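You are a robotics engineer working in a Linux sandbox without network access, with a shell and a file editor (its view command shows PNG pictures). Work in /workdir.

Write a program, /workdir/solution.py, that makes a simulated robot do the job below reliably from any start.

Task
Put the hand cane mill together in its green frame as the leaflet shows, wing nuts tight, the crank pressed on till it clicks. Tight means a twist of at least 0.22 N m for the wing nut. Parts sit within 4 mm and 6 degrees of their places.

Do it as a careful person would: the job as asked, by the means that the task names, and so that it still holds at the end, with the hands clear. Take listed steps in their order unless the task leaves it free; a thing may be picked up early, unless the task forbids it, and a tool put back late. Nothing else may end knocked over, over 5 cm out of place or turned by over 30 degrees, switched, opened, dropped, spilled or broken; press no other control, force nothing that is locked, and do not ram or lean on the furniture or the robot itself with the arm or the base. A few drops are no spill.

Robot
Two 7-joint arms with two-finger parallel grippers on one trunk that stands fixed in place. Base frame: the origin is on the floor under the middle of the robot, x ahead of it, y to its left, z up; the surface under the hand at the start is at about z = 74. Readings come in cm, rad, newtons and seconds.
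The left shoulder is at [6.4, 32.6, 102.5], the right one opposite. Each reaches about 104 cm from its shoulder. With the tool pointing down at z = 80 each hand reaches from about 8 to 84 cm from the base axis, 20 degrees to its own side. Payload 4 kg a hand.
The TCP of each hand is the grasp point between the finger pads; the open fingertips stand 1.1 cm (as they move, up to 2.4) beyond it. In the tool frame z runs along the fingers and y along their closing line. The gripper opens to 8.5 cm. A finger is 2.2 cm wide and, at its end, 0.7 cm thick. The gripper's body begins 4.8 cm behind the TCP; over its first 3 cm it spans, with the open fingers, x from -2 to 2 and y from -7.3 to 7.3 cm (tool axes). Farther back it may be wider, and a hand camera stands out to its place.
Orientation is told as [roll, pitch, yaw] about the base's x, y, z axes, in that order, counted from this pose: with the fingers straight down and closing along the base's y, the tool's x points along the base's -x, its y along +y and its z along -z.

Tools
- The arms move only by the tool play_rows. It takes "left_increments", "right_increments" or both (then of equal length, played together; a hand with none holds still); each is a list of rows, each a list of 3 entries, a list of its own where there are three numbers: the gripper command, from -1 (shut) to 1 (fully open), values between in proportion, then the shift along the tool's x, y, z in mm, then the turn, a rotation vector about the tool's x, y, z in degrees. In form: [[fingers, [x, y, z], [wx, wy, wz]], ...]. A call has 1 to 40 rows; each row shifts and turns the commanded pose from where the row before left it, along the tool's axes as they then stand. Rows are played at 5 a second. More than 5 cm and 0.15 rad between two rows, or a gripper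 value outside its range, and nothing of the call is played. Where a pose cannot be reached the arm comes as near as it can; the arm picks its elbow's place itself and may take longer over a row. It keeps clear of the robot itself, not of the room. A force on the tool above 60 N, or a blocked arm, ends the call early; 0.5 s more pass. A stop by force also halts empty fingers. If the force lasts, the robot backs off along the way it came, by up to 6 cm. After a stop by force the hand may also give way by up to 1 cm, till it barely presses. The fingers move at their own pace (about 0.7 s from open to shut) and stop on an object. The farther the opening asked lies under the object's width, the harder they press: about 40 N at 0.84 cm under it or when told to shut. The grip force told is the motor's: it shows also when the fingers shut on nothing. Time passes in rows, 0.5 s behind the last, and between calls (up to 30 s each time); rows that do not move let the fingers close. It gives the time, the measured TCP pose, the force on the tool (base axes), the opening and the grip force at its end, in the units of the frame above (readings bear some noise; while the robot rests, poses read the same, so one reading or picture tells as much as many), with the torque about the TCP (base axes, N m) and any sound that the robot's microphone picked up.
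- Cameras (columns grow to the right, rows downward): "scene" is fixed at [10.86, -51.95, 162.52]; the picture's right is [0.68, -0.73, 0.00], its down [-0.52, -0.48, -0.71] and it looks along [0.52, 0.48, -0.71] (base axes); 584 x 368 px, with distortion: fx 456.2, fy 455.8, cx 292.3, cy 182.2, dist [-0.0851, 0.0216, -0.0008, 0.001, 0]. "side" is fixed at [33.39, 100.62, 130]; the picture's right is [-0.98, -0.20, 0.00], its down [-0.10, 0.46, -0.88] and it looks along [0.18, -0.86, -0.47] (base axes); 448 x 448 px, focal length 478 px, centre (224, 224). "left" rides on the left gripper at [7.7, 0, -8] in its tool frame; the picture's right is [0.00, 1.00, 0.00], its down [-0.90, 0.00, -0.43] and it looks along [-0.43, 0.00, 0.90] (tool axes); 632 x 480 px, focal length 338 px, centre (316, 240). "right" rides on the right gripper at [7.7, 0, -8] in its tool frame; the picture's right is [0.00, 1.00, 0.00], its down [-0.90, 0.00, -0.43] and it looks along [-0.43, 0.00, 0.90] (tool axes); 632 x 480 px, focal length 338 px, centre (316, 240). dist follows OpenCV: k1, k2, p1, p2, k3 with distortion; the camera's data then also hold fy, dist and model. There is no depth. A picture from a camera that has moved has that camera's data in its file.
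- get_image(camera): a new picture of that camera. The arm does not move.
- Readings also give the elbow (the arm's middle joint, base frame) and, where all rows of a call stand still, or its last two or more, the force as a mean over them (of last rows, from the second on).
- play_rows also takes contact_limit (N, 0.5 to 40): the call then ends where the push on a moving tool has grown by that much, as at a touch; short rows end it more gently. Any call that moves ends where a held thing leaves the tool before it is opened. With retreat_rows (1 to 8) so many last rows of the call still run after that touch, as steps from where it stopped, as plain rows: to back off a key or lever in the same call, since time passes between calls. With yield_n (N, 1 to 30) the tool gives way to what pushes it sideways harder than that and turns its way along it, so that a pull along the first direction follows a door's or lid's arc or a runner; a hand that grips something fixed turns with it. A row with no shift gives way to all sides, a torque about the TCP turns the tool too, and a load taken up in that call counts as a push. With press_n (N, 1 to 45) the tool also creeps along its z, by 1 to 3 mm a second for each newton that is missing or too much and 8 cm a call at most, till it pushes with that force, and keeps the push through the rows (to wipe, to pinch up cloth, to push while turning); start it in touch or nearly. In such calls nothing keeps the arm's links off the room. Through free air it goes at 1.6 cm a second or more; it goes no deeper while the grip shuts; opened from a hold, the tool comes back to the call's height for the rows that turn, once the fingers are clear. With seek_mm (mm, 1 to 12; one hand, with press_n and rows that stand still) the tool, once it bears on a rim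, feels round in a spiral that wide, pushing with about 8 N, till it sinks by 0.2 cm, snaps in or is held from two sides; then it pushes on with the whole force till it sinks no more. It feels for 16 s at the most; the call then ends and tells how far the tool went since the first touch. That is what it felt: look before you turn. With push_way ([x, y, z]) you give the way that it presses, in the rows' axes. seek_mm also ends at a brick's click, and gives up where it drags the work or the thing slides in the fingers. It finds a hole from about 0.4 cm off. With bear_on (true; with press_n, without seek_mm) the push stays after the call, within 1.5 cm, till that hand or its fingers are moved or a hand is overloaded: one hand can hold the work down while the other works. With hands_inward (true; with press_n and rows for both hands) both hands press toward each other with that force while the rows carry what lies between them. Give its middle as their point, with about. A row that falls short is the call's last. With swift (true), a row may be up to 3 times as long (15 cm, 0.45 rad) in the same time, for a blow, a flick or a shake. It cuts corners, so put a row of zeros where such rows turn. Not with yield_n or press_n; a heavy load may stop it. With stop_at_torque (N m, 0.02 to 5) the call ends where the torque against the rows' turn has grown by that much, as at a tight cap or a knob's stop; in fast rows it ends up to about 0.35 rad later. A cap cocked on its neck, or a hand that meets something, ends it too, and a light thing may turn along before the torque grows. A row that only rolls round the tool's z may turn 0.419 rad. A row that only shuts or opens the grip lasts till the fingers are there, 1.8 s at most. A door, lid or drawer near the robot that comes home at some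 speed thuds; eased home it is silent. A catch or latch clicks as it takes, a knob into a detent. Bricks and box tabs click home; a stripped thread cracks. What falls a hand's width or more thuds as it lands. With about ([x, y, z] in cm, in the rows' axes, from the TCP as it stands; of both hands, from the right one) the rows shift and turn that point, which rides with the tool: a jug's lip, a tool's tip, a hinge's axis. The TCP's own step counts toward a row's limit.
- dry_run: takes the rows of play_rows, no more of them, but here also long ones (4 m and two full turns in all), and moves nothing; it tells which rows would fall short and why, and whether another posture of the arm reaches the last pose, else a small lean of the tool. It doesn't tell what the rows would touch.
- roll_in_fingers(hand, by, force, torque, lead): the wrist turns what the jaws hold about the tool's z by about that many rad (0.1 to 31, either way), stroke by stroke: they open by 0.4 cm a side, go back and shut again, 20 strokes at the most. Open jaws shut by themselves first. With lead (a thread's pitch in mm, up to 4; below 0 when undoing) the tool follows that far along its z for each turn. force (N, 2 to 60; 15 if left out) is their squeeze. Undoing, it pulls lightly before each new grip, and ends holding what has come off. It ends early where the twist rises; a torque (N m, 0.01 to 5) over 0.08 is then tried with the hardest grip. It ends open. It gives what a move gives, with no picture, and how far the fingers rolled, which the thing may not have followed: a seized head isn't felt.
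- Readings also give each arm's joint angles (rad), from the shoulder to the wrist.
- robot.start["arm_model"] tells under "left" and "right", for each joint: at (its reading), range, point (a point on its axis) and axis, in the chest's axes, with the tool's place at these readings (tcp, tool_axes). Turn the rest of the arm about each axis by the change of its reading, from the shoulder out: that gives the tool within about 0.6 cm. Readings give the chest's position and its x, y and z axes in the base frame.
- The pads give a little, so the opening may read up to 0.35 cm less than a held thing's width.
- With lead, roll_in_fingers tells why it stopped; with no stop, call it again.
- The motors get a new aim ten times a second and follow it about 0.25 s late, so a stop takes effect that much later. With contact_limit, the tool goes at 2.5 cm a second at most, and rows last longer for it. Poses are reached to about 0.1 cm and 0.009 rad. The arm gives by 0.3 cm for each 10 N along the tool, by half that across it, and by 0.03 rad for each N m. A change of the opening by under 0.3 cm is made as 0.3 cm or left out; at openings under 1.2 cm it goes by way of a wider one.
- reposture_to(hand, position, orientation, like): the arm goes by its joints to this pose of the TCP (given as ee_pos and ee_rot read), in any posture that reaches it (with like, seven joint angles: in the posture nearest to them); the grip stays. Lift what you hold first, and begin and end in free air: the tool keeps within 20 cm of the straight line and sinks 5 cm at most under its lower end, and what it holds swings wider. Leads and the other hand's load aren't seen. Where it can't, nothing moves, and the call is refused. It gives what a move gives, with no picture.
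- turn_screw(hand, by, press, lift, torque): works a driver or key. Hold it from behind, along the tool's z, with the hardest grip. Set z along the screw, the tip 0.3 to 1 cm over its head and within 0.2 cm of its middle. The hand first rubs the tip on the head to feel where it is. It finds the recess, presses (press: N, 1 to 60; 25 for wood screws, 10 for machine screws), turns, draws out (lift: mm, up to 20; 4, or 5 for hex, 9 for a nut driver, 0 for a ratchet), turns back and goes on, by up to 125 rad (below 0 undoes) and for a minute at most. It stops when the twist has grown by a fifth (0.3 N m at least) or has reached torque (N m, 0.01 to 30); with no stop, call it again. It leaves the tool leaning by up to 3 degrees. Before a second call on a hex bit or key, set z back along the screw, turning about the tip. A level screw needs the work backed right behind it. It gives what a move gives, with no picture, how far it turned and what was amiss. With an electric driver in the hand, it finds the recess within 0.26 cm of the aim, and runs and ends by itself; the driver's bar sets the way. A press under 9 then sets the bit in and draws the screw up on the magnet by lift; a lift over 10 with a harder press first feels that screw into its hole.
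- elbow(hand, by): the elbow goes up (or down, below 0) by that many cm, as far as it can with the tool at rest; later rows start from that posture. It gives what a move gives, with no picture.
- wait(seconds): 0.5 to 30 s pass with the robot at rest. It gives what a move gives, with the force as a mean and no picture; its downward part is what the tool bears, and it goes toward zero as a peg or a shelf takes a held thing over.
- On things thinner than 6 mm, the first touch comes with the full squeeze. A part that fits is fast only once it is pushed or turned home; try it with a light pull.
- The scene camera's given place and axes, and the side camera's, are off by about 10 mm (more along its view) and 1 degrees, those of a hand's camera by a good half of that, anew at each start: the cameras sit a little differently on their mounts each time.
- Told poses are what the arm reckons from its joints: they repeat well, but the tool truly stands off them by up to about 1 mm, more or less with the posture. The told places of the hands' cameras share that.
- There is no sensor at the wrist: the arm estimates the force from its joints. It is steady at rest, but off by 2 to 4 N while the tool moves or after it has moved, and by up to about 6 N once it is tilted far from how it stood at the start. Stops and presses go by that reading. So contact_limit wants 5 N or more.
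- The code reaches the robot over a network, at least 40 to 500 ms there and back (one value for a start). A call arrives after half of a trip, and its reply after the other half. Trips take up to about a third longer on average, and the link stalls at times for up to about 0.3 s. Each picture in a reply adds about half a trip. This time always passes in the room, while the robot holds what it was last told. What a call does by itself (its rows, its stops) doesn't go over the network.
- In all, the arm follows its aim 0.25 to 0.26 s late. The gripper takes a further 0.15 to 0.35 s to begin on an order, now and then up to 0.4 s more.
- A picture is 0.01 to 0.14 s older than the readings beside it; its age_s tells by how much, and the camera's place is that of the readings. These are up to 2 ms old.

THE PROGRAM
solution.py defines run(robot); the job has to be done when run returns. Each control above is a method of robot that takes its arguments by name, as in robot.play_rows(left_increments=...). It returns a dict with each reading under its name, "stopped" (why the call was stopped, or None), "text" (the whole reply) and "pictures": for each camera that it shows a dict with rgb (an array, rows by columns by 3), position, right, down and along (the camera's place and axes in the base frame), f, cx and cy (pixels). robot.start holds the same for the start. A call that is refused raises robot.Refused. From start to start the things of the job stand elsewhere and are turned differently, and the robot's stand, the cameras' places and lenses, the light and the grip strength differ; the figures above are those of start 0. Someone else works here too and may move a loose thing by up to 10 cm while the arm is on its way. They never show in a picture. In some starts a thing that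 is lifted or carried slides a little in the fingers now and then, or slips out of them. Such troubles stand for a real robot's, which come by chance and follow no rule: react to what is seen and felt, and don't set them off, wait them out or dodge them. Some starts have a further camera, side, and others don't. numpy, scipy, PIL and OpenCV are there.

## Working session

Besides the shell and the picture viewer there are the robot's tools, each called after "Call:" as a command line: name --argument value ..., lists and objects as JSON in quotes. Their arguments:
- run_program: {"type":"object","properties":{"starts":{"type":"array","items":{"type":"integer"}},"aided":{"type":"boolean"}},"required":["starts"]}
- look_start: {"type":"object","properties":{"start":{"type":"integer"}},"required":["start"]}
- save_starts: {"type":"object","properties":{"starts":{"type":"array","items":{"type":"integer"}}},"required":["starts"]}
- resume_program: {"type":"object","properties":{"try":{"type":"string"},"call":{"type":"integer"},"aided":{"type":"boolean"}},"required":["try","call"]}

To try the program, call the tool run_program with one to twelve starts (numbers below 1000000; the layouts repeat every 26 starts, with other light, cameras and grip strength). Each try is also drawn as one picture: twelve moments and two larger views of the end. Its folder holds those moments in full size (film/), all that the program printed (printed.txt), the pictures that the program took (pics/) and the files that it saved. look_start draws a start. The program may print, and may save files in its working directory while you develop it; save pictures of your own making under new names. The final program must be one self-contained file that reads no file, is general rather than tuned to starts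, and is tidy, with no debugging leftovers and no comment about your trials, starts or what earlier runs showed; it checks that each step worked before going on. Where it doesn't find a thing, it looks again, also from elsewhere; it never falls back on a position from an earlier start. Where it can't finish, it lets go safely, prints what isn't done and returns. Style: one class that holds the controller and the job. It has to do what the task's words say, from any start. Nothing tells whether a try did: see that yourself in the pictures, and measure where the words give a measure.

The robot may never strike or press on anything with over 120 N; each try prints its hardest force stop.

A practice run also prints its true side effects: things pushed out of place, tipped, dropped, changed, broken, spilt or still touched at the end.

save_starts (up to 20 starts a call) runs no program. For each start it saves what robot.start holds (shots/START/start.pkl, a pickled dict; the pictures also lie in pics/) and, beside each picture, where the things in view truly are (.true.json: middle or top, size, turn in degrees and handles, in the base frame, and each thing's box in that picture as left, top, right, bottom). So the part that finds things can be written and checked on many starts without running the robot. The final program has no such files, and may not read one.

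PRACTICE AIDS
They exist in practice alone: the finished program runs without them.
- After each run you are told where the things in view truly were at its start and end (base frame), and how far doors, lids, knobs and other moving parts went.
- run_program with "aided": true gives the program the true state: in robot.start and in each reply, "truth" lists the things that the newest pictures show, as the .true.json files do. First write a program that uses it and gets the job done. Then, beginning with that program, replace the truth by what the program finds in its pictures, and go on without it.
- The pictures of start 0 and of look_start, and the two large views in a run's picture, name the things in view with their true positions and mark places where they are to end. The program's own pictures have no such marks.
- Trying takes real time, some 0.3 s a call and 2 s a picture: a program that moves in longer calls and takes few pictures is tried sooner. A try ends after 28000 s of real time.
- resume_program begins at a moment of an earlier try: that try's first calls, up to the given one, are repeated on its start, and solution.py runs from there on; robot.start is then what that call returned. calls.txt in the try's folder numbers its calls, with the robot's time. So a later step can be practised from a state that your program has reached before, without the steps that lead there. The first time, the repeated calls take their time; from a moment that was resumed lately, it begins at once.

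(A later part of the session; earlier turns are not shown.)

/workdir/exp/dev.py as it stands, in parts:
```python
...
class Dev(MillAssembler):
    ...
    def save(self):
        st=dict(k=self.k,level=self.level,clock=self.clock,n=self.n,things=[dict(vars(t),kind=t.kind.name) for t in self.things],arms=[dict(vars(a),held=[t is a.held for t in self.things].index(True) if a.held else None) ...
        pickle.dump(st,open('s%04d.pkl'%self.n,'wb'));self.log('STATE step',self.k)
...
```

```bash
cd /workdir && cat src/i_sight.py; sed -n 55,215p runs/042_start139/calls.txt | cut -c1-170
```

```text
    # ------------------------------------------------------------ seeing

    def look(self, arm):
        picture = self.call("get_image", camera=arm.name)["pictures"][arm.name]
        axes = Rotation.from_matrix(np.transpose([picture["right"], picture["down"], picture["along"]]))
        self.set_tool(arm, pose(picture["position"], axes.as_matrix()) @ inv(MOUNT))
        return make_view(picture["rgb"], picture["f"], (picture["cx"], picture["cy"]), tool=arm.at,
                         camera=arm.at @ arm.mount, fingers=hand_model(round(max(arm.width, 0), 1)).fingers)

    def look_from(self, arm, T):
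        self.travel(arm, T)
        return self.look(arm)

    def blockers(self, view, thing):
        """What may hide a thing in a picture."""
        back = inv(view.camera)
        things = [(other.kind.model, back @ other.pose, 0.03) for other in self.others(thing)]
        return [(view.fingers, back @ view.tool, 0.1)] + things

    @staticmethod
    def cover(view, things):
        """The pixels that show the fingers or any of the things."""
        back = inv(view.camera)
        bodies = [(view.fingers, view.tool)] + [(thing.kind.model, thing.pose) for thing in things]
        return grown(np.max([silhouette(view, model, back @ T) for model, T in bodies], axis=0), 3) > 0

    def unexplained(self, view, thing):
        """The picture without the edges that other things account for, and without dense texture."""
        known = np.zeros_like(view.edges)
        for model, T, _ in self.blockers(view, thing)[1:]:
            seen = visible(model, inv(T)[:3, 3])
            seen = seen[in_picture(view, place(T, model.points[seen]))]
            a, b = (pixels_of(view, place(T, model.points[seen] + half * model.steps[seen])) for half in (-0.5, 0.5))
            for start, end, (du, dv) in zip(a.round().astype(int).tolist(), b.round().astype(int).tolist(), unit(b - a)):
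                cv2.line(known, start, end, (dv * dv - du * du, -2 * du * dv), 5)
        strength = np.linalg.norm(view.edges, axis=2)
        texture = cv2.medianBlur(np.uint8((1000 * strength).clip(0, 255)), 21) / 1000
        new = ((known * view.edges).sum(2) <= 0.7 * strength) & (strength > 2 * texture)
        return Record(**{**vars(view), "edges": view.edges * new[..., None]})

    def refit(self, thing, T, views, axes, sigmas, radii):
        """The pose near T that suits the pictures best, and the share of the edges that they bear out.

        The sigmas tell how far the thing may be shifted along the axes and turned about them.
        """
        sights = [(view, inv(view.camera) @ axes, self.blockers(view, thing)) for view in views]
        base = inv(axes) @ T
        x, lengths = fit_edges(lambda x: [(view, thing.kind.model, seen @ twist(x) @ base, blockers)
                                          for view, seen, blockers in sights], sigmas, radii)
        matched, length = lengths.sum(1)
        return Record(pose=axes @ twist(x) @ base, lengths=lengths, matched=matched, support=matched / (length + 60))

    def on_table(self, thing, T):
        corners = place(T, thing.kind.model.corners)[:, :2] - self.frame.pose[:2, 3]
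        return not thing.kind.pinches or ((corners > TABLE[0]) & (corners < TABLE[1])).all()

    def shortlist(self, thing, poses, count):
        """The first few of the poses that lie on the table and differ from each other."""
        near, picked = 2.5 * search_step(thing.kind.model), []
        for T in poses:
            if self.on_table(thing, T) and all(d > near or a > 20 for d, a in (apart(T, other) for other in picked)):
                picked.append(T)
                if len(picked) == count:
                    break
        return picked

    def best_match(self, thing, views, area, lies, known=(), count=4):
        """The best of the known poses and of those that a search of the table turns up.

        It has to show edges of its own. Of the lies that suit one place, the one that explains more edges is preferred.
        """
        kind, bare = thing.kind, [self.unexplained(view, thing) for view in views]
        under = "roller rest" if "roller" in kind.name else None
        covers = [self.cover(view, [other for other in self.others(thing) if other.kind.name != under]) for view in views]
        found = [T for lie in lies
                 for T in self.shortlist(thing, search(bare, covers, kind.model, [lie], area, self.level), count)]
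        matches = [Record(pose=thing.pose, support=0, matched=0)]
        for T, pictures in [(T, views) for T in known] + [(T, bare) for T in found]:
            middle = place(T, kind.model.middle)
            seeing = [k for k, view in enumerate(views) if in_picture(view, place(inv(view.camera), middle), -10)]
            if seeing:
                nearest = min(np.linalg.norm(views[k].camera[:3, 3] - middle) for k in seeing)
                sigmas = [1, 1, 0.3 if self.near_seat(thing, T) else 0.03, kind.wobble, kind.wobble, 0.2]
                radii = (7, 4) if nearest > max(26, 7 * kind.model.radius) else (14, 7, 4)
                near = self.refit(thing, T, [pictures[k] for k in seeing], pose(middle), sigmas, radii)
                match, own = (self.refit(thing, near.pose, [source[k] for k in seeing], pose(middle), sigmas, (3,))
                              for source in (views, bare))
                apparent = views[0].focal * kind.model.radius / nearest
                if own.support > 0.25 and own.matched > 1.5 * apparent and self.on_table(thing, match.pose):
                    matches.append(match)
        spot = place(max(matches, key=lambda match: match.support).pose, kind.model.middle)
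        rivals = [match for match in matches if np.linalg.norm(place(match.pose, kind.model.middle) - spot) < 2]
        return max(rivals, key=lambda match: match.support ** 3 * match.matched)

    def tumbled_match(self, thing, views, area, known):
        """The best pose of a thing that may lie anyhow: on other things, against them, or tilted from a known pose."""
        def height_of(T):
            return place(T, model.corners)[:, 2].min() - self.level

        model, bare = thing.kind.model, [self.unexplained(view, thing) for view in views]
        covers = [self.cover(view, [other for other in self.things if other.kind.name == "leaflet"]) for view in views]
        lies = [make_lie(model, turn(Y, -np.degrees(np.arccos(up[2]))) @ turn(Z, -azimuth(up))) for up in sphere(80)]
        found = [T for height in PERCHES
                 for T in self.shortlist(thing, search(bare, covers, model, lies, area, self.level + height), 8)]
        found += [pose(place(T, model.middle), (turn(Z, yaw) @ T @ turn(axis, tilt))[:3, :3]) @ pose(-model.middle)
                  for T, yaw, axis, tilt in itertools.product(known, (0, 180), (X, Y, Z), (-45, -20, 20, 45))]
        matches = [self.refit(thing, T, bare, pose(place(T, model.middle)), [1] * 3 + [0.2] * 3, (12, 9, 7, 4, 3))
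                   for T in found]
        matches = [match for match in matches if match.support > 0.35 and self.on_table(thing, match.pose)
                   and abs(min(self.freedom(thing, match.pose, 1), height_of(match.pose))) < 0.25 + 0.05 * model.radius]
        if not matches:
            return Record(pose=thing.pose, support=0)
        T = usual_way_up(thing.kind, max(matches, key=lambda match: match.support).pose)
        T = moved(T, -height_of(T) * Z) if height_of(T) < 0.25 else T
        return self.refit(thing, T, views, pose(place(T, model.middle)), [0.2, 0.2, 0.01] + [0.02] * 3, (4, 3))

    @staticmethod
    def near_seat(thing, T):
        return any(apart(T, seat)[0] < 3 for seat in thing.seats)

    def calibrate(self, arm, views):
        """Finds the camera's true place on the hand, from pictures of the frame and of the finger pads."""
        pads, start = pads_model(), self.frame.pose

        def scene(x):
            back, frame = inv(MOUNT @ twist(x[:6])), start @ twist(x[6:])
            entries = [(view, self.frame.kind.model, back @ inv(view.tool) @ frame, [(view.fingers, back, 0.15)])
                       for view in views]
            return entries + [(view, pads, back, []) for view in views[:3] * with_pads]

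        x = np.r_[untwist(inv(MOUNT) @ arm.mount), np.zeros(6)]
        for with_pads, radii in ((False, (24, 16, 12, 8, 5)), (True, (12, 8, 5, 3))):
            x, lengths = fit_edges(scene, [0.7] * 3 + [0.012] * 3 + [1, 1, 0.5, 0.001, 0.001, 0.05], radii, x)
        if lengths[0].sum() < SURE * lengths[1].sum():
            raise RuntimeError("the frame isn't seen well")
        arm.mount, self.frame.pose = MOUNT @ twist(x[:6]), start @ twist(x[6:])
        for view in views:
            view.camera = view.tool @ arm.mount

    def find_frame(self, aside):
        """Finds the frame and calibrates both cameras on it; returns pictures of the whole table."""
        def overhead(arm, x, y):
            return looking(leaning(25, 0, 0), (x - aside, aside - y * arm.side, self.level), 38)

        for arm in self.arms:
            self.reposture(arm, overhead(arm, 46 + aside, 38))
            arm.parked = True
        self.frame = Record(kind=self.kinds["frame"], pose=shift(x=100), fitted=True, seats=[])
        views, places = [], []
        for arm in self.arms:
            own = [self.look(arm)] + [self.look_from(arm, overhead(arm, x, y)) for x, y in ((76, 40), (76, 12), (50, 8))]
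            if not places:
                area = square((65, 0), 40 if aside else 22)
                self.frame.pose = self.best_match(self.frame, own[2:], area, self.frame.kind.lies).pose
                self.things = [self.frame]
            middle = place(self.frame.pose, 9 * Z)
            for lean, toward, roll in ((55, 20, 0), (25, 30, 90), (25, 10, -90)):
                own.append(self.look_from(arm, looking(leaning(lean, toward * arm.side, roll * arm.side), middle, 29)))
            self.calibrate(arm, own)
            views, places = views + own, places + [self.frame.pose]
        self.frame.pose = between(*places, 0.5)
        self.level = self.frame.pose[2, 3]
        return views

    def survey(self):
        """Finds everything on the table."""
        for aside in (0, 4, -4):
            try:
                views = self.find_frame(aside)
                break
            except self.troubles as trouble:
                self.report(trouble)
                self.stand_clear()
                self.things = []
        else:
            raise LookupError("the frame can't be found")
        for kind in list(self.kinds.values())[1:]:
            for _ in range(kind.count):
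                thing = Record(kind=kind, pose=shift(x=100), fitted=False, source=None, seats=[], searches=0)
                lies = kind.lies[:2 if kind.name == "wing nut" else 1]
                match = self.best_match(thing, views, self.frame.pose[:2, 3] + TABLE, lies, count=8)
                thing.pose, thing.seen = match.pose, match.support > SURE
                self.things.append(thing)
        for a, b in itertools.combinations(self.things, 2):
            if a.kind is not b.kind and a.kind.name.split()[-1] == b.kind.name.split()[-1]:
                self.tell_apart((a, b), views)
        for thing in self.things:
            if thing.kind.pinches and not thing.seen:
                try:
                    self.find_again(thing)
                except (LookupError, *self.troubles) as trouble:
                    self.report(trouble)

    def match_near(self, thing, views):
        """The best pose of a thing near its known place."""
        known = [thing.pose, *thing.seats * self.near_seat(thing, thing.pose)]
        middle = place(thing.pose, thing.kind.model.middle)
        views = [view for view in views if in_picture(view, place(inv(view.camera), middle), -60)]
        return self.best_match(thing, views, square(middle, 2.5), lies_like(thing), known, 3)

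    def tell_apart(self, pair, views):
        """Exchanges two things that look alike if the pictures bear that out better."""
        outcomes, poses = [], [thing.pose for thing in pair]
        for order in (poses, poses[::-1]):
            pair[0].pose, pair[1].pose = order
            outcomes.append([self.match_near(thing, views) for thing in pair])
        for thing, match in zip(pair, max(outcomes, key=lambda matches: sum(match.support for match in matches))):
            thing.pose, thing.seen = match.pose, match.support > SURE

    def check_place(self, thing, view):
        """Looks for a thing near its known place; tells whether the picture bears it out."""
        match = self.match_near(thing, [view])
        if match.support > SURE:
            thing.pose = min((match.pose @ twin for twin in thing.kind.twins), key=lambda T: apart(T, thing.pose)[1])
        return match.support > SURE

    def follow_stands(self, views):
        """Follows the leaflet and the roller rest if a falling part has pushed them."""
        for thing in self.others(self.frame):
            if not thing.kind.pinches:
                axes = pose(place(thing.pose, thing.kind.model.middle))
                steady = self.refit(thing, thing.pose, views, axes, [0.1] * 3 + [0.004] * 3, (5, 3))
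                match = self.refit(thing, thing.pose, views, axes, [1, 1, 0.03, 0.004, 0.004, 0.1], (24, 14, 7, 4, 3))
                if match.support > SURE and gain(match, steady) > 0.14:
                    thing.pose = match.pose

    def viewpoints(self, arm, spot):
        """Clear poses within reach from which the camera sees a spot of the table from different sides."""
        bearing = azimuth(spot - arm.shoulder)
        for roll in (0, 70, -70):
            poses = (looking(leaning(lean, bearing, roll), spot, distance) for lean in (25, 40, 55) for distance in (29, 35))
            clear = (T for T in poses if reaches(arm, [T])[0] and self.room(T, FULL_OPEN, enough=4) >= 4)
            yield from itertools.islice(clear, 1)

    def find_again(self, thing):
        """Searches for a thing that isn't where it was: first round that place, then all over the table.

        If the finds keep coming to nothing, the search goes on till it has a very sure one or has been everywhere.
        """
        middle = thing.kind.model.middle
        known = [T for T in (thing.pose, thing.source, *thing.seats) if T is not None]
        last = place(thing.pose, middle)
        seat = [place(T, middle) for T in thing.seats[:1] if np.linalg.norm((place(T, middle) - last)[:2]) < 10]
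        grid = place(shift(*self.frame.pose[:3, 3]), box((-26, -3, 20), (-50, -25, 0, 25, 50), (0,)))
        thing.searches += 1
        best = Record(support=0)
        for spot in [last, *seat, *sorted(grid, key=lambda spot: np.linalg.norm(spot - last)), last]:
            arm, views = self.arms[int(spot[1] < 0)], []
            for T in self.viewpoints(arm, spot):
                self.travel(arm, T)
                self.set_fingers(arm, FULL_OPEN)
                views.append(self.look(arm))
            if len(views) > 1:
                self.follow_stands(views)
                near = [T for T in known if np.linalg.norm(place(T, middle) - spot) < 8]
                match = self.best_match(thing, views, square(spot, 26), thing.kind.lies, near, 6)
                if match.support < VERY_SURE:
                    tumbled = self.tumbled_match(thing, views, square(spot, 15), [match.pose] * bool(match.support))
                    match = tumbled if tumbled.support > max(match.support, SURE) + 0.05 else match
                best = max(best, match, key=lambda match: match.support)
                if best.support > (SURE if thing.searches % 4 else VERY_SURE):
                    break
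        if best.support <= SURE:
            raise LookupError(f"the {thing.kind.name} can't be found")
        thing.pose, thing.seen = best.pose, True

    def confirm(self, thing, T, view, axes, doubt, sigmas, guesses):
        """A thing's pose in a picture: close to T, unless a looser fit or one from the guesses is clearly better."""
        radii = (8, 5, 3) if doubt > 0.03 else (4, 3)
        best = steady = self.refit(thing, T, [view], axes, doubt * np.repeat((1, 0.13), 3), radii)
        for guess in [T, *guesses]:
            match = self.refit(thing, guess, [view], axes, sigmas, (14, 7, 4, 3))
            if gain(match, steady) > 0.14 and match.support > best.support:
                best = match
            if guess is T and best.support > 0.62:
                break
        return best

    def check_grip(self, arm, view):
        """Measures how the held thing sits in the fingers."""
        thing, grip, axes = arm.held, arm.grip, view.tool @ shift(z=1.5)
        slides = [-0.4 * Z, -0.9 * Z, 0.6 * axes[:3, 0], -0.6 * axes[:3, 0]]
        swung = [axes @ turn(Y, angle) @ inv(axes) @ thing.pose for angle in (-12, 12, -25, 25)]
        guesses = [moved(thing.pose, by) for by in slides] + [moved(T, -down * Z) for T in swung for down in (0, 0.5)]
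        plumb = axes @ turn(Y, np.degrees(np.arctan2(-axes[2, 0], -axes[2, 2])))
        match = self.confirm(thing, thing.pose, view, plumb, grip.doubt, [0.15, 0.06, 0.4, 0.02, 0.07, 0.03], guesses)
        if match.support < (0.25 if thing.kind.name == "wing nut" else 0.35):
            raise RuntimeError(f"the {thing.kind.name} isn't seen in the fingers")
        thing.pose, grip.tool, grip.doubt = match.pose, inv(match.pose) @ view.tool, 0.015
        if unlike(grip.tool, grip.planned.tool) > 0.7:
            grip.planned = Record(tool=grip.tool, width=grip.width, give=0.5, cost=0)

    def drift(self, view, near):
        """How far the frame stands off its known pose in this picture, most exactly near a point."""
        match = self.refit(self.frame, self.frame.pose, [view], pose(near), [0.12] * 3 + [0.003] * 3, (7, 4, 3))
        return match.pose @ inv(self.frame.pose)
55 138.2 s play_rows
56 138.4 s get_image
57 138.9 s dry_run
58 142.9 s play_rows
59 144.6 s wait
60 147.3 s play_rows
61 147.6 s dry_run
62 150.8 s play_rows
63 152.7 s play_rows
64 152.9 s get_image
65 153.2 s dry_run
66 156.6 s play_rows
67 156.8 s get_image
68 157.2 s dry_run
69 163.0 s play_rows
70 163.2 s get_image
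71 167.7 s dry_run
72 171.4 s play_rows
73 171.6 s dry_run
74 177.7 s play_rows
75 177.9 s get_image
76 179.1 s dry_run
77 180.1 s play_rows
78 180.3 s get_image
79 181.1 s dry_run
80 187.1 s play_rows
81 187.3 s dry_run
82 191.4 s play_rows
83 191.6 s get_image
84 192.0 s dry_run
85 195.2 s play_rows
86 195.4 s get_image
87 195.8 s dry_run
88 201.7 s play_rows
89 201.9 s get_image
90 206.1 s dry_run
91 209.8 s play_rows
92 210.0 s dry_run
93 215.9 s play_rows
94 216.2 s get_image
95 219.5 s play_rows
96 219.7 s get_image
97 220.5 s dry_run
98 223.8 s play_rows
99 225.7 s play_rows
100 225.9 s get_image
101 226.2 s dry_run
102 229.5 s play_rows
103 229.7 s get_image
104 230.1 s dry_run
105 235.9 s play_rows
106 236.2 s get_image
107 240.7 s dry_run
108 242.4 s play_rows
109 242.6 s get_image
110 245.9 s play_rows
111 246.1 s get_image
112 247.4 s dry_run
113 248.8 s play_rows
114 249.0 s get_image
115 250.1 s dry_run
116 257.6 s play_rows
117 257.8 s get_image
118 261.1 s play_rows
119 261.3 s get_image
120 264.3 s play_rows
121 265.8 s play_rows
122 267.1 s play_rows
123 268.4 s play_rows
124 269.4 s play_rows
125 271.1 s wait
126 271.9 s dry_run
127 280.0 s play_rows
128 280.2 s get_image
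129 283.2 s play_rows
130 283.4 s get_image
131 286.3 s play_rows
132 287.6 s play_rows
133 288.7 s play_rows
134 290.0 s play_rows
135 291.3 s play_rows
136 293.0 s wait
137 293.7 s dry_run
138 300.1 s play_rows
139 300.4 s dry_run
140 306.3 s play_rows
141 306.7 s get_image
142 307.9 s dry_run
143 316.5 s play_rows
144 316.9 s get_image
145 320.1 s play_rows
146 320.3 s get_image
147 321.5 s dry_run
148 322.7 s play_rows
149 322.9 s get_image
150 326.4 s play_rows
151 326.6 s get_image
152 329.4 s play_rows
153 330.9 s play_rows
154 332.4 s play_rows
155 333.7 s play_rows
156 335.0 s play_rows
157 336.7 s wait
158 337.9 s dry_run
159 343.4 s play_rows
160 343.7 s dry_run
161 349.8 s play_rows
162 349.9 s get_image
163 350.7 s dry_run
164 356.9 s play_rows
165 357.3 s dry_run
166 361.4 s play_rows
167 363.1 s play_rows
168 363.2 s get_image
169 363.5 s dry_run
170 366.9 s play_rows
171 367.1 s get_image
172 367.5 s dry_run
173 373.4 s play_rows
174 373.6 s get_image
175 403.9 s dry_run
176 407.4 s play_rows
177 407.7 s dry_run
178 414.0 s play_rows
179 414.2 s get_image
180 417.5 s play_rows
181 417.8 s get_image
182 420.7 s play_rows
183 422.2 s play_rows
184 423.4 s play_rows
185 425.5 s play_rows
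186 425.7 s get_image
187 430.1 s wait
188 430.3 s get_image
189 434.7 s wait
190 434.9 s get_image
191 439.6 s wait
192 439.8 s get_image
193 444.4 s wait
194 444.6 s get_image
195 449.2 s wait
196 449.4 s get_image
197 453.9 s wait
198 454.1 s get_image
199 458.8 s wait
200 459.0 s get_image
201 463.5 s wait
202 463.7 s get_image
203 468.4 s wait
204 468.6 s get_image
205 471.2 s dry_run
206 472.2 s play_rows
```

View /workdir/runs/042_start139/film.png

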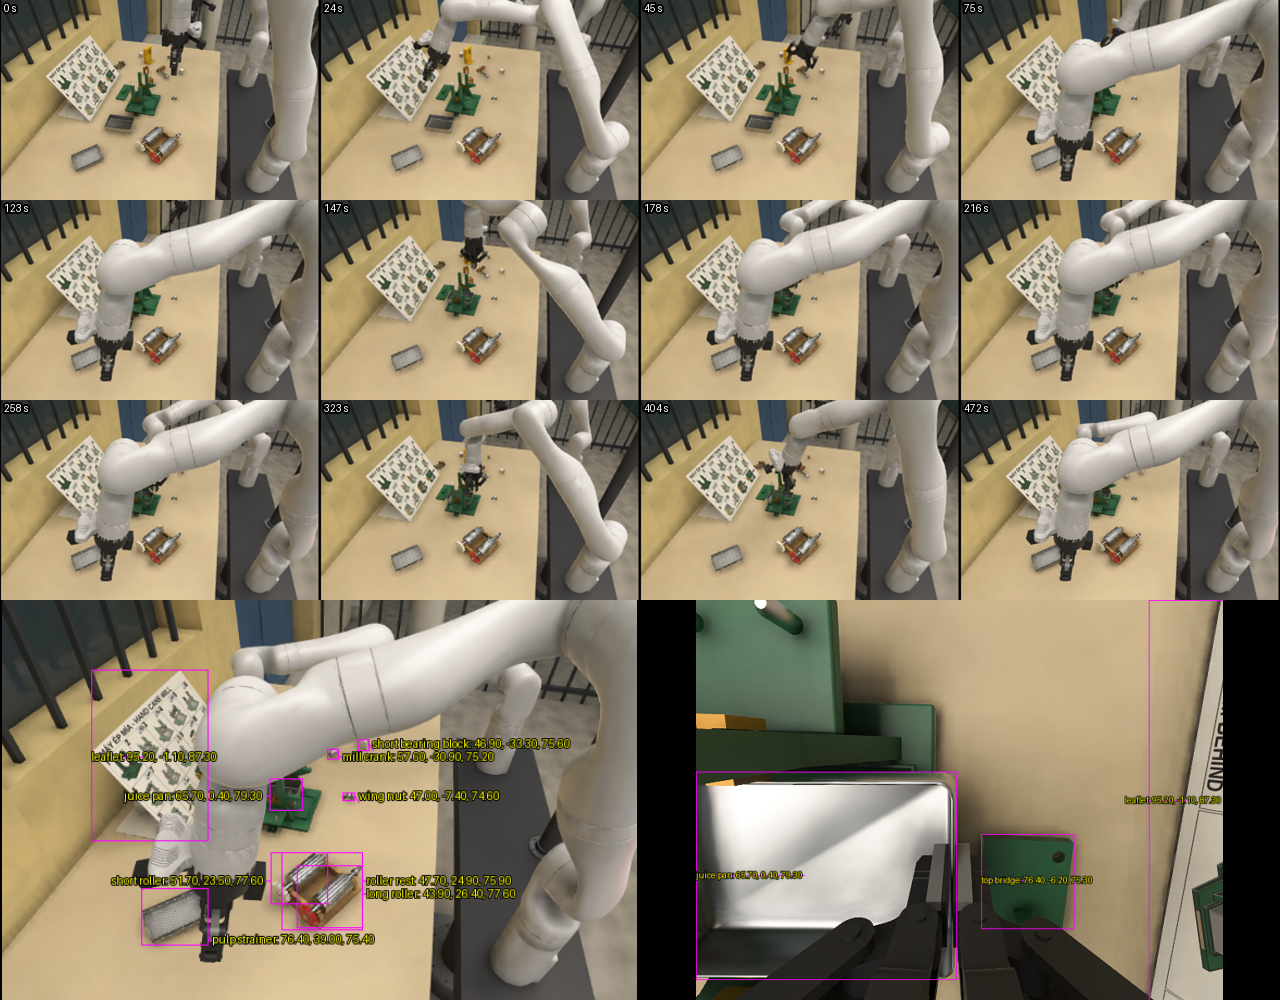

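```bash
cd /workdir && python -c "
from PIL import Image, ImageDraw
import glob
fs=sorted(glob.glob('runs/042_start139/pics/*.png'))
fs=[f for f in fs if int(f.split('/')[-1][:3])>=62]
print(len(fs),[f.split('/')[-1][:3] for f in fs])
sel=fs[2:14]
W=Image.new('RGB',(4*421,3*320))
for i,f in enumerate(sel):
    im=Image.open(f).resize((421,320)); ImageDraw.Draw(im).text((3,3),f.split('/')[-1],fill=(255,0,0)); W.paste(im,(i%4*421,i//4*320))
W.save('tmp/m1.png')
sel=fs[14:34]
W=Image.new('RGB',(5*337,4*256))
for i,f in enumerate(sel):
    im=Image.open(f).resize((337,256)); ImageDraw.Draw(im).text((3,3),f.split('/')[-1],fill=(255,0,0)); W.paste(im,(i%5*337,i//5*256))
W.save('tmp/m2.png')
"; cat lab.py findset.py | head -120; cat exp/dev.py exp/main.py; cat dev.sh build.sh
```

```text
44 ['062', '065', '071', '080', '084', '087', '094', '097', '103', '106', '110', '116', '118', '122', '126', '129', '133', '135', '138', '142', '144', '154', '156', '169', '172', '174', '178', '180', '192', '199', '202', '205', '211', '213', '219', '221', '223', '225', '227', '230', '232', '234', '236', '238']
import pickle,sys,glob,time
exec(compile(''.join(open(f).read() for f in sorted(glob.glob('/workdir/src/[a-y]_*.py'))),'src','exec'))
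from tools_m import montage
np.set_printoptions(precision=3,suppress=True,linewidth=170)
def overlay(view,model,T,blockers=(),k=1,im=None,col=None):
    s=sight_of(view,model,T,blockers,3)
    if im is None: im=cv2.resize(view.rgb,None,fx=k,fy=k,interpolation=cv2.INTER_CUBIC)
    m=misses(s,place(T,s.points),0.9)[1]
    for p,w in zip(s.start,m): cv2.circle(im,tuple(np.round((p+.5)*k-.5).astype(int)),1 if k>1 else 0,col or ((0,255,255) if w>.4 else (255,0,0)),-1)
    return im
def campose(p): return pose(p['position'],Rotation.from_matrix(np.array([p['right'],p['down'],p['along']]).T).as_matrix())
_K=None
def load_dump(f):
    global _K
    _K=_K or make_kinds();d=pickle.load(open(f,'rb'))
    m=MillAssembler.__new__(MillAssembler);m.kinds=_K;m.level=74.
    m.things=[Record(kind=_K[n],pose=T) for n,T in d['things']];m.frame=m.things[0]
    w=d.get('width',min(d['widths']))
    v=make_view(d['rgb'],d['f'],d['c'],tool=d['tool'],camera=d['camera'],fingers=hand_model(round(max(w,0),1)).fingers)
    return m,v,m.things[d['thing']],d
def load_state(f):
    global _K
    _K=_K or make_kinds();st=pickle.load(open(f,'rb'))
    m=MillAssembler.__new__(MillAssembler);m.kinds=_K;m.level=st['level'];m.k=st['k']
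    m.things=[Record(**dict(dict(seen=True,seats=[]),**dict(t,kind=_K[t['kind']]))) for t in st['things']];m.frame=m.things[0]
    m.arms=[Record(**dict(a,held=None if a['held'] is None else m.things[a['held']])) for a in st['arms']]
    return m
def de(T):
    z=T[:3,2];return 'lean%.0f@%.0f cam%.0f'%(np.degrees(np.arccos(-z[2].clip(-1,1))),np.degrees(np.arctan2(z[1],z[0])),np.degrees(np.arctan2(T[1,0],T[0,0])))
from lab import *
import json,re,os
def cases():
    out=[]
    for run in sorted(glob.glob('runs/0[234]*_start*')):
        if not os.path.exists(run+'/log.txt'): continue
        L=open(run+'/log.txt').read().split('\n')
        for i,l in enumerate(L):
            g=re.match(r'(\d+) t\d+  find (.*?) (\d) q([\d.]+) \[(.*?)\]',l)
            if g and os.path.exists(run+'/v%04d_find.pkl'%int(g[1])):
                nxt=next((x for x in L[i+1:] if re.search(r'  find | place |TROUBLE',x)),'')
                out.append((run,int(g[1]),g[2],int(g[3]),float(g[4]),' True ' in nxt))
    return out
def load_find(run,n,count=3):
    m,v,th,d=load_dump(run+'/v%04d_find.pkl'%n);m.level=d['level'];mount=inv(v.tool)@v.camera
    fs=sorted([f for f in glob.glob(run+'/pics/*.json') if 'true' not in f and ('left' in f or 'right' in f)],key=lambda f:int(f.split('/')[-1].split('_')[0]))
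    ps=[json.load(open(f)) for f in fs];c=[k for k,p in enumerate(ps) if unlike(campose(p)@inv(MOUNT),v.tool)<.02]
    k=min(c,key=lambda k:np.abs(cv2.imread(fs[k][:-4]+'png')[...,::-1].astype(int)-v.rgb).mean())
    views=[]
    for j in range(k-count+1,k+1):
        p=ps[j];T=campose(p)@inv(MOUNT)
        views.append(make_view(cv2.imread(fs[j][:-4]+'png')[...,::-1].copy(),p['f'],(p['cx'],p['cy']),tool=T,camera=T@mount,fingers=v.fingers))
    th.seats=[m.frame.pose@s@tw for st in make_steps() if st.name==th.kind.name for s in st.seats for tw in th.kind.twins];th.source=None
    return m,views,th,d


import pickle,time,base64,zlib,traceback
np.set_printoptions(precision=2,suppress=True,linewidth=190)
class Dev(MillAssembler):
    verbose=False;setbacks=[];aim=None;finding=False;truth=();clicked=False;n=0;clock=0;tag='';pic=0
    def log(self,*a):
        open('log.txt','a').write('%d t%.0f '%(self.n,self.clock)+' '.join(str(x) for x in a)+'\n')
    def call(self,name,**k):
        r=super().call(name,**k);self.n+=1;self.clock=r.get('clock',self.clock);self.last=r
        if name=='get_image':
            self.pic=self.n;self.truth=r.get('truth') or ()
            if isinstance(self.truth,dict): self.truth=self.truth.get('things',())
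        elif name=='play_rows':
            h='left' if 'left_increments' in k else 'right'
            if self.verbose or r['stopped'] or len(k)>1 or abs(k[h+'_increments'][0][2][2]-4)<1e-3: self.log('  rows',len(k[h+'_increments']),{a:b for a,b in k.items() if 'incr' not in a},r[h+'_ee_pos'],'F',r[h+'_wrist_force'],'T',r[h+'_wrist_torque'][2],'w',r[h+'_gripper_width'],(r['stopped'] or '')[:110])
            extra=[x for x in r if not x.startswith(('left_','right_','chest','clock','text','stopped','pictures','truth')) and 'joints allow' not in x]
            if extra: self.log('  extra',{x:r[x] for x in extra})
        else: self.log(' ',name,r['stopped'],*([r['text'][:150],r[k['hand']+'_joint angles']] if name=='elbow' else []))
        return r
    drops=None
    def follow_route(self,arm,target):
        if DROP and arm.held:
            if self.drops is None: self.rng=np.random.default_rng(int(abs(self.frame.pose[0,3])*1e5));self.drops={k for k in range(14) if self.rng.random()<DROP};self.log('DROPS',self.drops)
            path=next(self.routes(arm,target),None)
            if self.k in self.drops and path and self.rng.random()<.8:
                self.drops.remove(self.k);n=min(len(path),int(self.rng.integers(3,12)));self.play(arm,path[:n]);self.log('DROPPED',arm.held.kind.name,arm.held.pose[:3,3])
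                self.set_fingers(arm,min(arm.grip.width+.8,8.5));self.call('wait',seconds=1);self.set_fingers(arm,0);raise RuntimeError('dropped')
        t=time.process_time();c=self.clock;ok=super().follow_route(arm,target)
        self.log(' route',arm.name,ok,target[:3,3],'err',np.round(apart(arm.at,target),2),'cpu%.1f %.0fs'%(time.process_time()-t,self.clock-c),np.array(self.last.get(arm.name+'_joint angles',0)));return ok
    def look(self,arm):
        v=super().look(arm);v.n=self.n;v.im=None;v.width=arm.width;self.view=v;return v
    def draw(self,v,thing,T):
        if v.im is None: v.im=cv2.resize(v.rgb,None,fx=1.5,fy=1.5,interpolation=cv2.INTER_CUBIC)
        C=inv(v.camera)@T;s=sight_of(v,thing.kind.model,C,self.blockers(v,thing),3);m=misses(s,place(C,s.points),0.9)[1]
        for p,w in zip(s.start,m): cv2.circle(v.im,tuple(np.round((p+.5)*1.5-.5).astype(int)),1,(0,255,255) if w>.4 else (255,0,0),-1)
        cv2.imwrite('o%04d.jpg'%v.n,v.im[...,::-1])
        return (s.length@np.minimum(1.3*m,1))/(s.length.sum()+60),s.length.sum()
    def dump(self,v,what,thing,T):
        pickle.dump(dict(what=what,rgb=v.rgb,f=v.focal,c=v.centre+.5,tool=v.tool,camera=v.camera,widths=[a.width for a in self.arms],width=v.width,thing=([t is thing for t in self.things]+[True]).index(True),before=T,after=thing.pose,truth=self.truth,level=self.level,things=[(t.kind.name,t.pose) for t in self.things]),open('v%04d_%s.pkl'%(v.n,what),'wb'))
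    def check_place(self,thing,v):
        T=thing.pose;ok=super().check_place(thing,v);d=untwist(inv(T)@thing.pose);self.dump(v,'place',thing,T)
        self.log(' place',thing.kind.name,ok,'q%.2f L%.0f'%self.draw(v,thing,thing.pose),place(thing.pose,thing.kind.model.middle),'d',d[:3],np.degrees(d[3:]));return ok
    def best_match(self,thing,views,*a,**k):
        m=super().best_match(thing,views,*a,**k)
        if self.finding:
            self.dump(views[-1],'find',thing,m.pose);self.log(' find',thing.kind.name,len(views),'q%.2f'%m.support,place(m.pose,thing.kind.model.middle),m.pose[2,:3],self.true(thing))
            if m.support: self.draw(views[-1],thing,m.pose)
        elif not hasattr(thing,'seen'): self.log(' survey',thing.kind.name,'q%.2f'%m.support,place(m.pose,thing.kind.model.middle))
        return m
    def tumbled_match(self,thing,views,*a):
        t=time.process_time();m=super().tumbled_match(thing,views,*a);self.log(' tumbled q%.2f'%m.support,place(m.pose,thing.kind.model.middle),m.pose[2,:3],'cpu%.0f'%(time.process_time()-t))
        for v in views[:-1]: self.dump(v,'find',thing,m.pose)
        return m
    def true(self,thing):
        w=thing.kind.name.split()
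        return [(t['centre'],t['yaw'],t['tilt']) for t in self.truth if all(x in t['name'] for x in w)]
    def find_again(self,thing):
        self.finding=True;self.log('FIND',thing.kind.name)
        try: super().find_again(thing)
        finally: self.finding=False
    def plan_rough(self,thing,step):
        t=time.process_time();f=super().plan_rough(thing,step);T=f and thing.pose@f.grasp.tool;self.log('ROUGH',f and (f.arm.name,f.grasp.width,T[:3,2],T[:3,1]),'cpu%.1f'%(time.process_time()-t));return f
    def set_aside(self,arm):
        self.log('ASIDE');super().set_aside(arm)
    def check_grip(self,arm,v):
        G=arm.grip.tool;th=arm.held;T=th.pose
        try: super().check_grip(arm,v)
        finally:
            d=untwist(shift(z=-1.5)@inv(arm.grip.tool)@G@shift(z=1.5));self.dump(v,'grip',th,T)
            self.log(' grip',th.kind.name,'q%.2f L%.0f'%self.draw(v,th,th.pose),'d',d[:3],np.degrees(d[3:]),'w',arm.width)
    def drift(self,v,near):
        D=self.D=super().drift(v,near);self.log(' drift q%.2f L%.0f'%self.draw(v,self.frame,D@self.frame.pose),place(D,near)-near,np.degrees(untwist(D)[3:]));return D
    def sight(self,arm,stop):
        p=super().sight(arm,stop);d=arm.held.pose@inv(p[-1])
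        self.log(' off seat',arm.held.pose[:3,3]-p[-1][:3,3],np.degrees(untwist(d)[3:]));return p
    def sits(self,arm,thing,seat):
        ok=super().sits(arm,thing,seat);self.dump(self.view,'sits',thing,seat);self.log('SITS',thing.kind.name,ok,'q%.2f L%.0f'%self.draw(self.view,thing,self.D@thing.pose),thing.pose[:3,3]-seat[:3,3],np.degrees(untwist(thing.pose@inv(seat))[3:]));return ok
    def measure_nut(self,arm,nut,near,seat):
        T=super().measure_nut(arm,nut,near,seat);self.dump(self.view,'nut',nut,near);self.log(' nut','q%.2f L%.0f'%self.draw(self.view,nut,self.D@nut.pose),nut.pose[:3,3]-seat[:3,3],'vs hand',T[:3,3]-near[:3,3]);return T
    def tighten(self,arm,idle):
        ok=super().tighten(arm,idle);self.log(' tighten',ok,arm.torque[2],idle,arm.width);return ok
    def plan(self,thing,step):
        t=time.process_time();leg=super().plan(thing,step)
        if not leg: self.log('PLAN none',thing.kind.name);return leg
        def de(T):
            z=T[:3,2];return 'lean%.0f@%.0f cam%.0f'%(np.degrees(np.arccos(-z[2].clip(-1,1))),np.degrees(np.arctan2(z[1],z[0])),np.degrees(np.arctan2(T[1,0],T[0,0])))
        self.log('PLAN',thing.kind.name,leg.arm.name,'held' if leg.arm.held else '','w%.1f'%leg.grasp.width,de(thing.pose@leg.grasp.tool),'->',de(leg.stop.pose@leg.grasp.tool),leg.stop.pose[:3,3],'cpu%.1f'%(time.process_time()-t));return leg
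    def calibrate(self,arm,views):
        super().calibrate(arm,views);x=untwist(inv(MOUNT)@arm.mount);self.log('CAL',arm.name,x[:3],np.degrees(x[3:]),self.frame.pose[:3,3],np.degrees(untwist(self.frame.pose)[5]).round(2))
    def survey(self):
        super().survey()
        self.log('SURVEY',[(t.kind.name,place(t.pose,t.kind.model.middle)[:2].round(1).tolist()) for t in self.things])
    def report(self,trouble):
        self.log('TROUBLE',trouble,[l.strip()[-40:] for l in traceback.format_exc().split('\n') if 'File' in l][-4:]);print(self.n,trouble)
    def fit(self,step):
        self.k=[i for i,s in enumerate(make_steps()) if s.name==step.name and np.allclose(s.seats[0],step.seats[0])][0];super().fit(step)
    def advance(self,thing,step):
        self.save();return super().advance(thing,step)
    def save(self):
        st=dict(k=self.k,level=self.level,clock=self.clock,n=self.n,things=[dict(vars(t),kind=t.kind.name) for t in self.things],arms=[dict(vars(a),held=[t is a.held for t in self.things].index(True) if a.held else None) for a in self.arms])
        pickle.dump(st,open('s%04d.pkl'%self.n,'wb'));self.log('STATE step',self.k)
    def load(self,st):
        self.kinds=make_kinds();self.level=st['level'];self.k=st['k'];self.n=st['n'];self.clock=st['clock']
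        self.things=[Record(**dict(dict(seen=True,seats=[],searches=0),**dict(t,kind=self.kinds[t['kind']]))) for t in st['things']];self.frame=self.things[0]
        self.arms=[Record(**dict(dict(dict(way_out=[]),**a),held=None if a['held'] is None else self.things[a['held']])) for a in st['arms']]
class Counting:
    def __init__(s,robot): s.r=robot;s.start=robot.start;s.Refused=robot.Refused
    def __getattr__(s,n): return getattr(s.r,n)
    def dry_run(s,**k):
        r=s.r.dry_run(**k);s.m.n+=1
        if 'short' in r['text']: s.m.log('  dry',r['text'][:200])
        return r
def start_dev(robot):
    c=Counting(robot)
    if STATE: m=Dev.__new__(Dev);m.robot=c;m.troubles=(RuntimeError,ValueError,robot.Refused);m.load(pickle.loads(zlib.decompress(base64.b64decode(STATE))));m.last={}
    else: m=Dev(c);m.k=0;m.last={}
    c.m=m
    return m
def run(robot):
    m=start_dev(robot)
    try:
        if not STATE: m.survey()
        else: m.call('wait',seconds=0.5)
        for step in make_steps()[m.k:STOP]: m.fit(step)
        m.k=STOP;m.save();print('DONE')
    except Exception as e:
        m.log(traceback.format_exc());print(repr(e)[:200])
    m.stand_clear()
    if robot.start.get('truth'): m.log(m.call('get_image',camera='scene').get('truth'))
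    print('k',m.k,'n',m.n)
#!/bin/bash
# dev.sh STOP [state.pkl] [main file]
cd /workdir
python - "$@" <<'P'
import sys,zlib,base64
st=repr(base64.b64encode(zlib.compress(open(sys.argv[2],'rb').read())).decode()) if len(sys.argv)>2 and sys.argv[2]!='-' else 'None'
open('tmp/state.py','w').write('DROP=%s\nSTOP=%s\nSTATE=%s\n'%(__import__('os').environ.get('DROP',0),sys.argv[1],st))
P
./build.sh exp/dev.py tmp/state.py ${3:-exp/main.py}
#!/bin/bash
# build.sh            -> final solution; build.sh exp/x.py -> sources + experiment (own run())
cd /workdir
if [ -z "$1" ]; then cat src/[a-z]_*.py > solution.py; else cat src/[a-y]_*.py "$@" > solution.py; fi
python -m py_compile solution.py && wc -l solution.py
```

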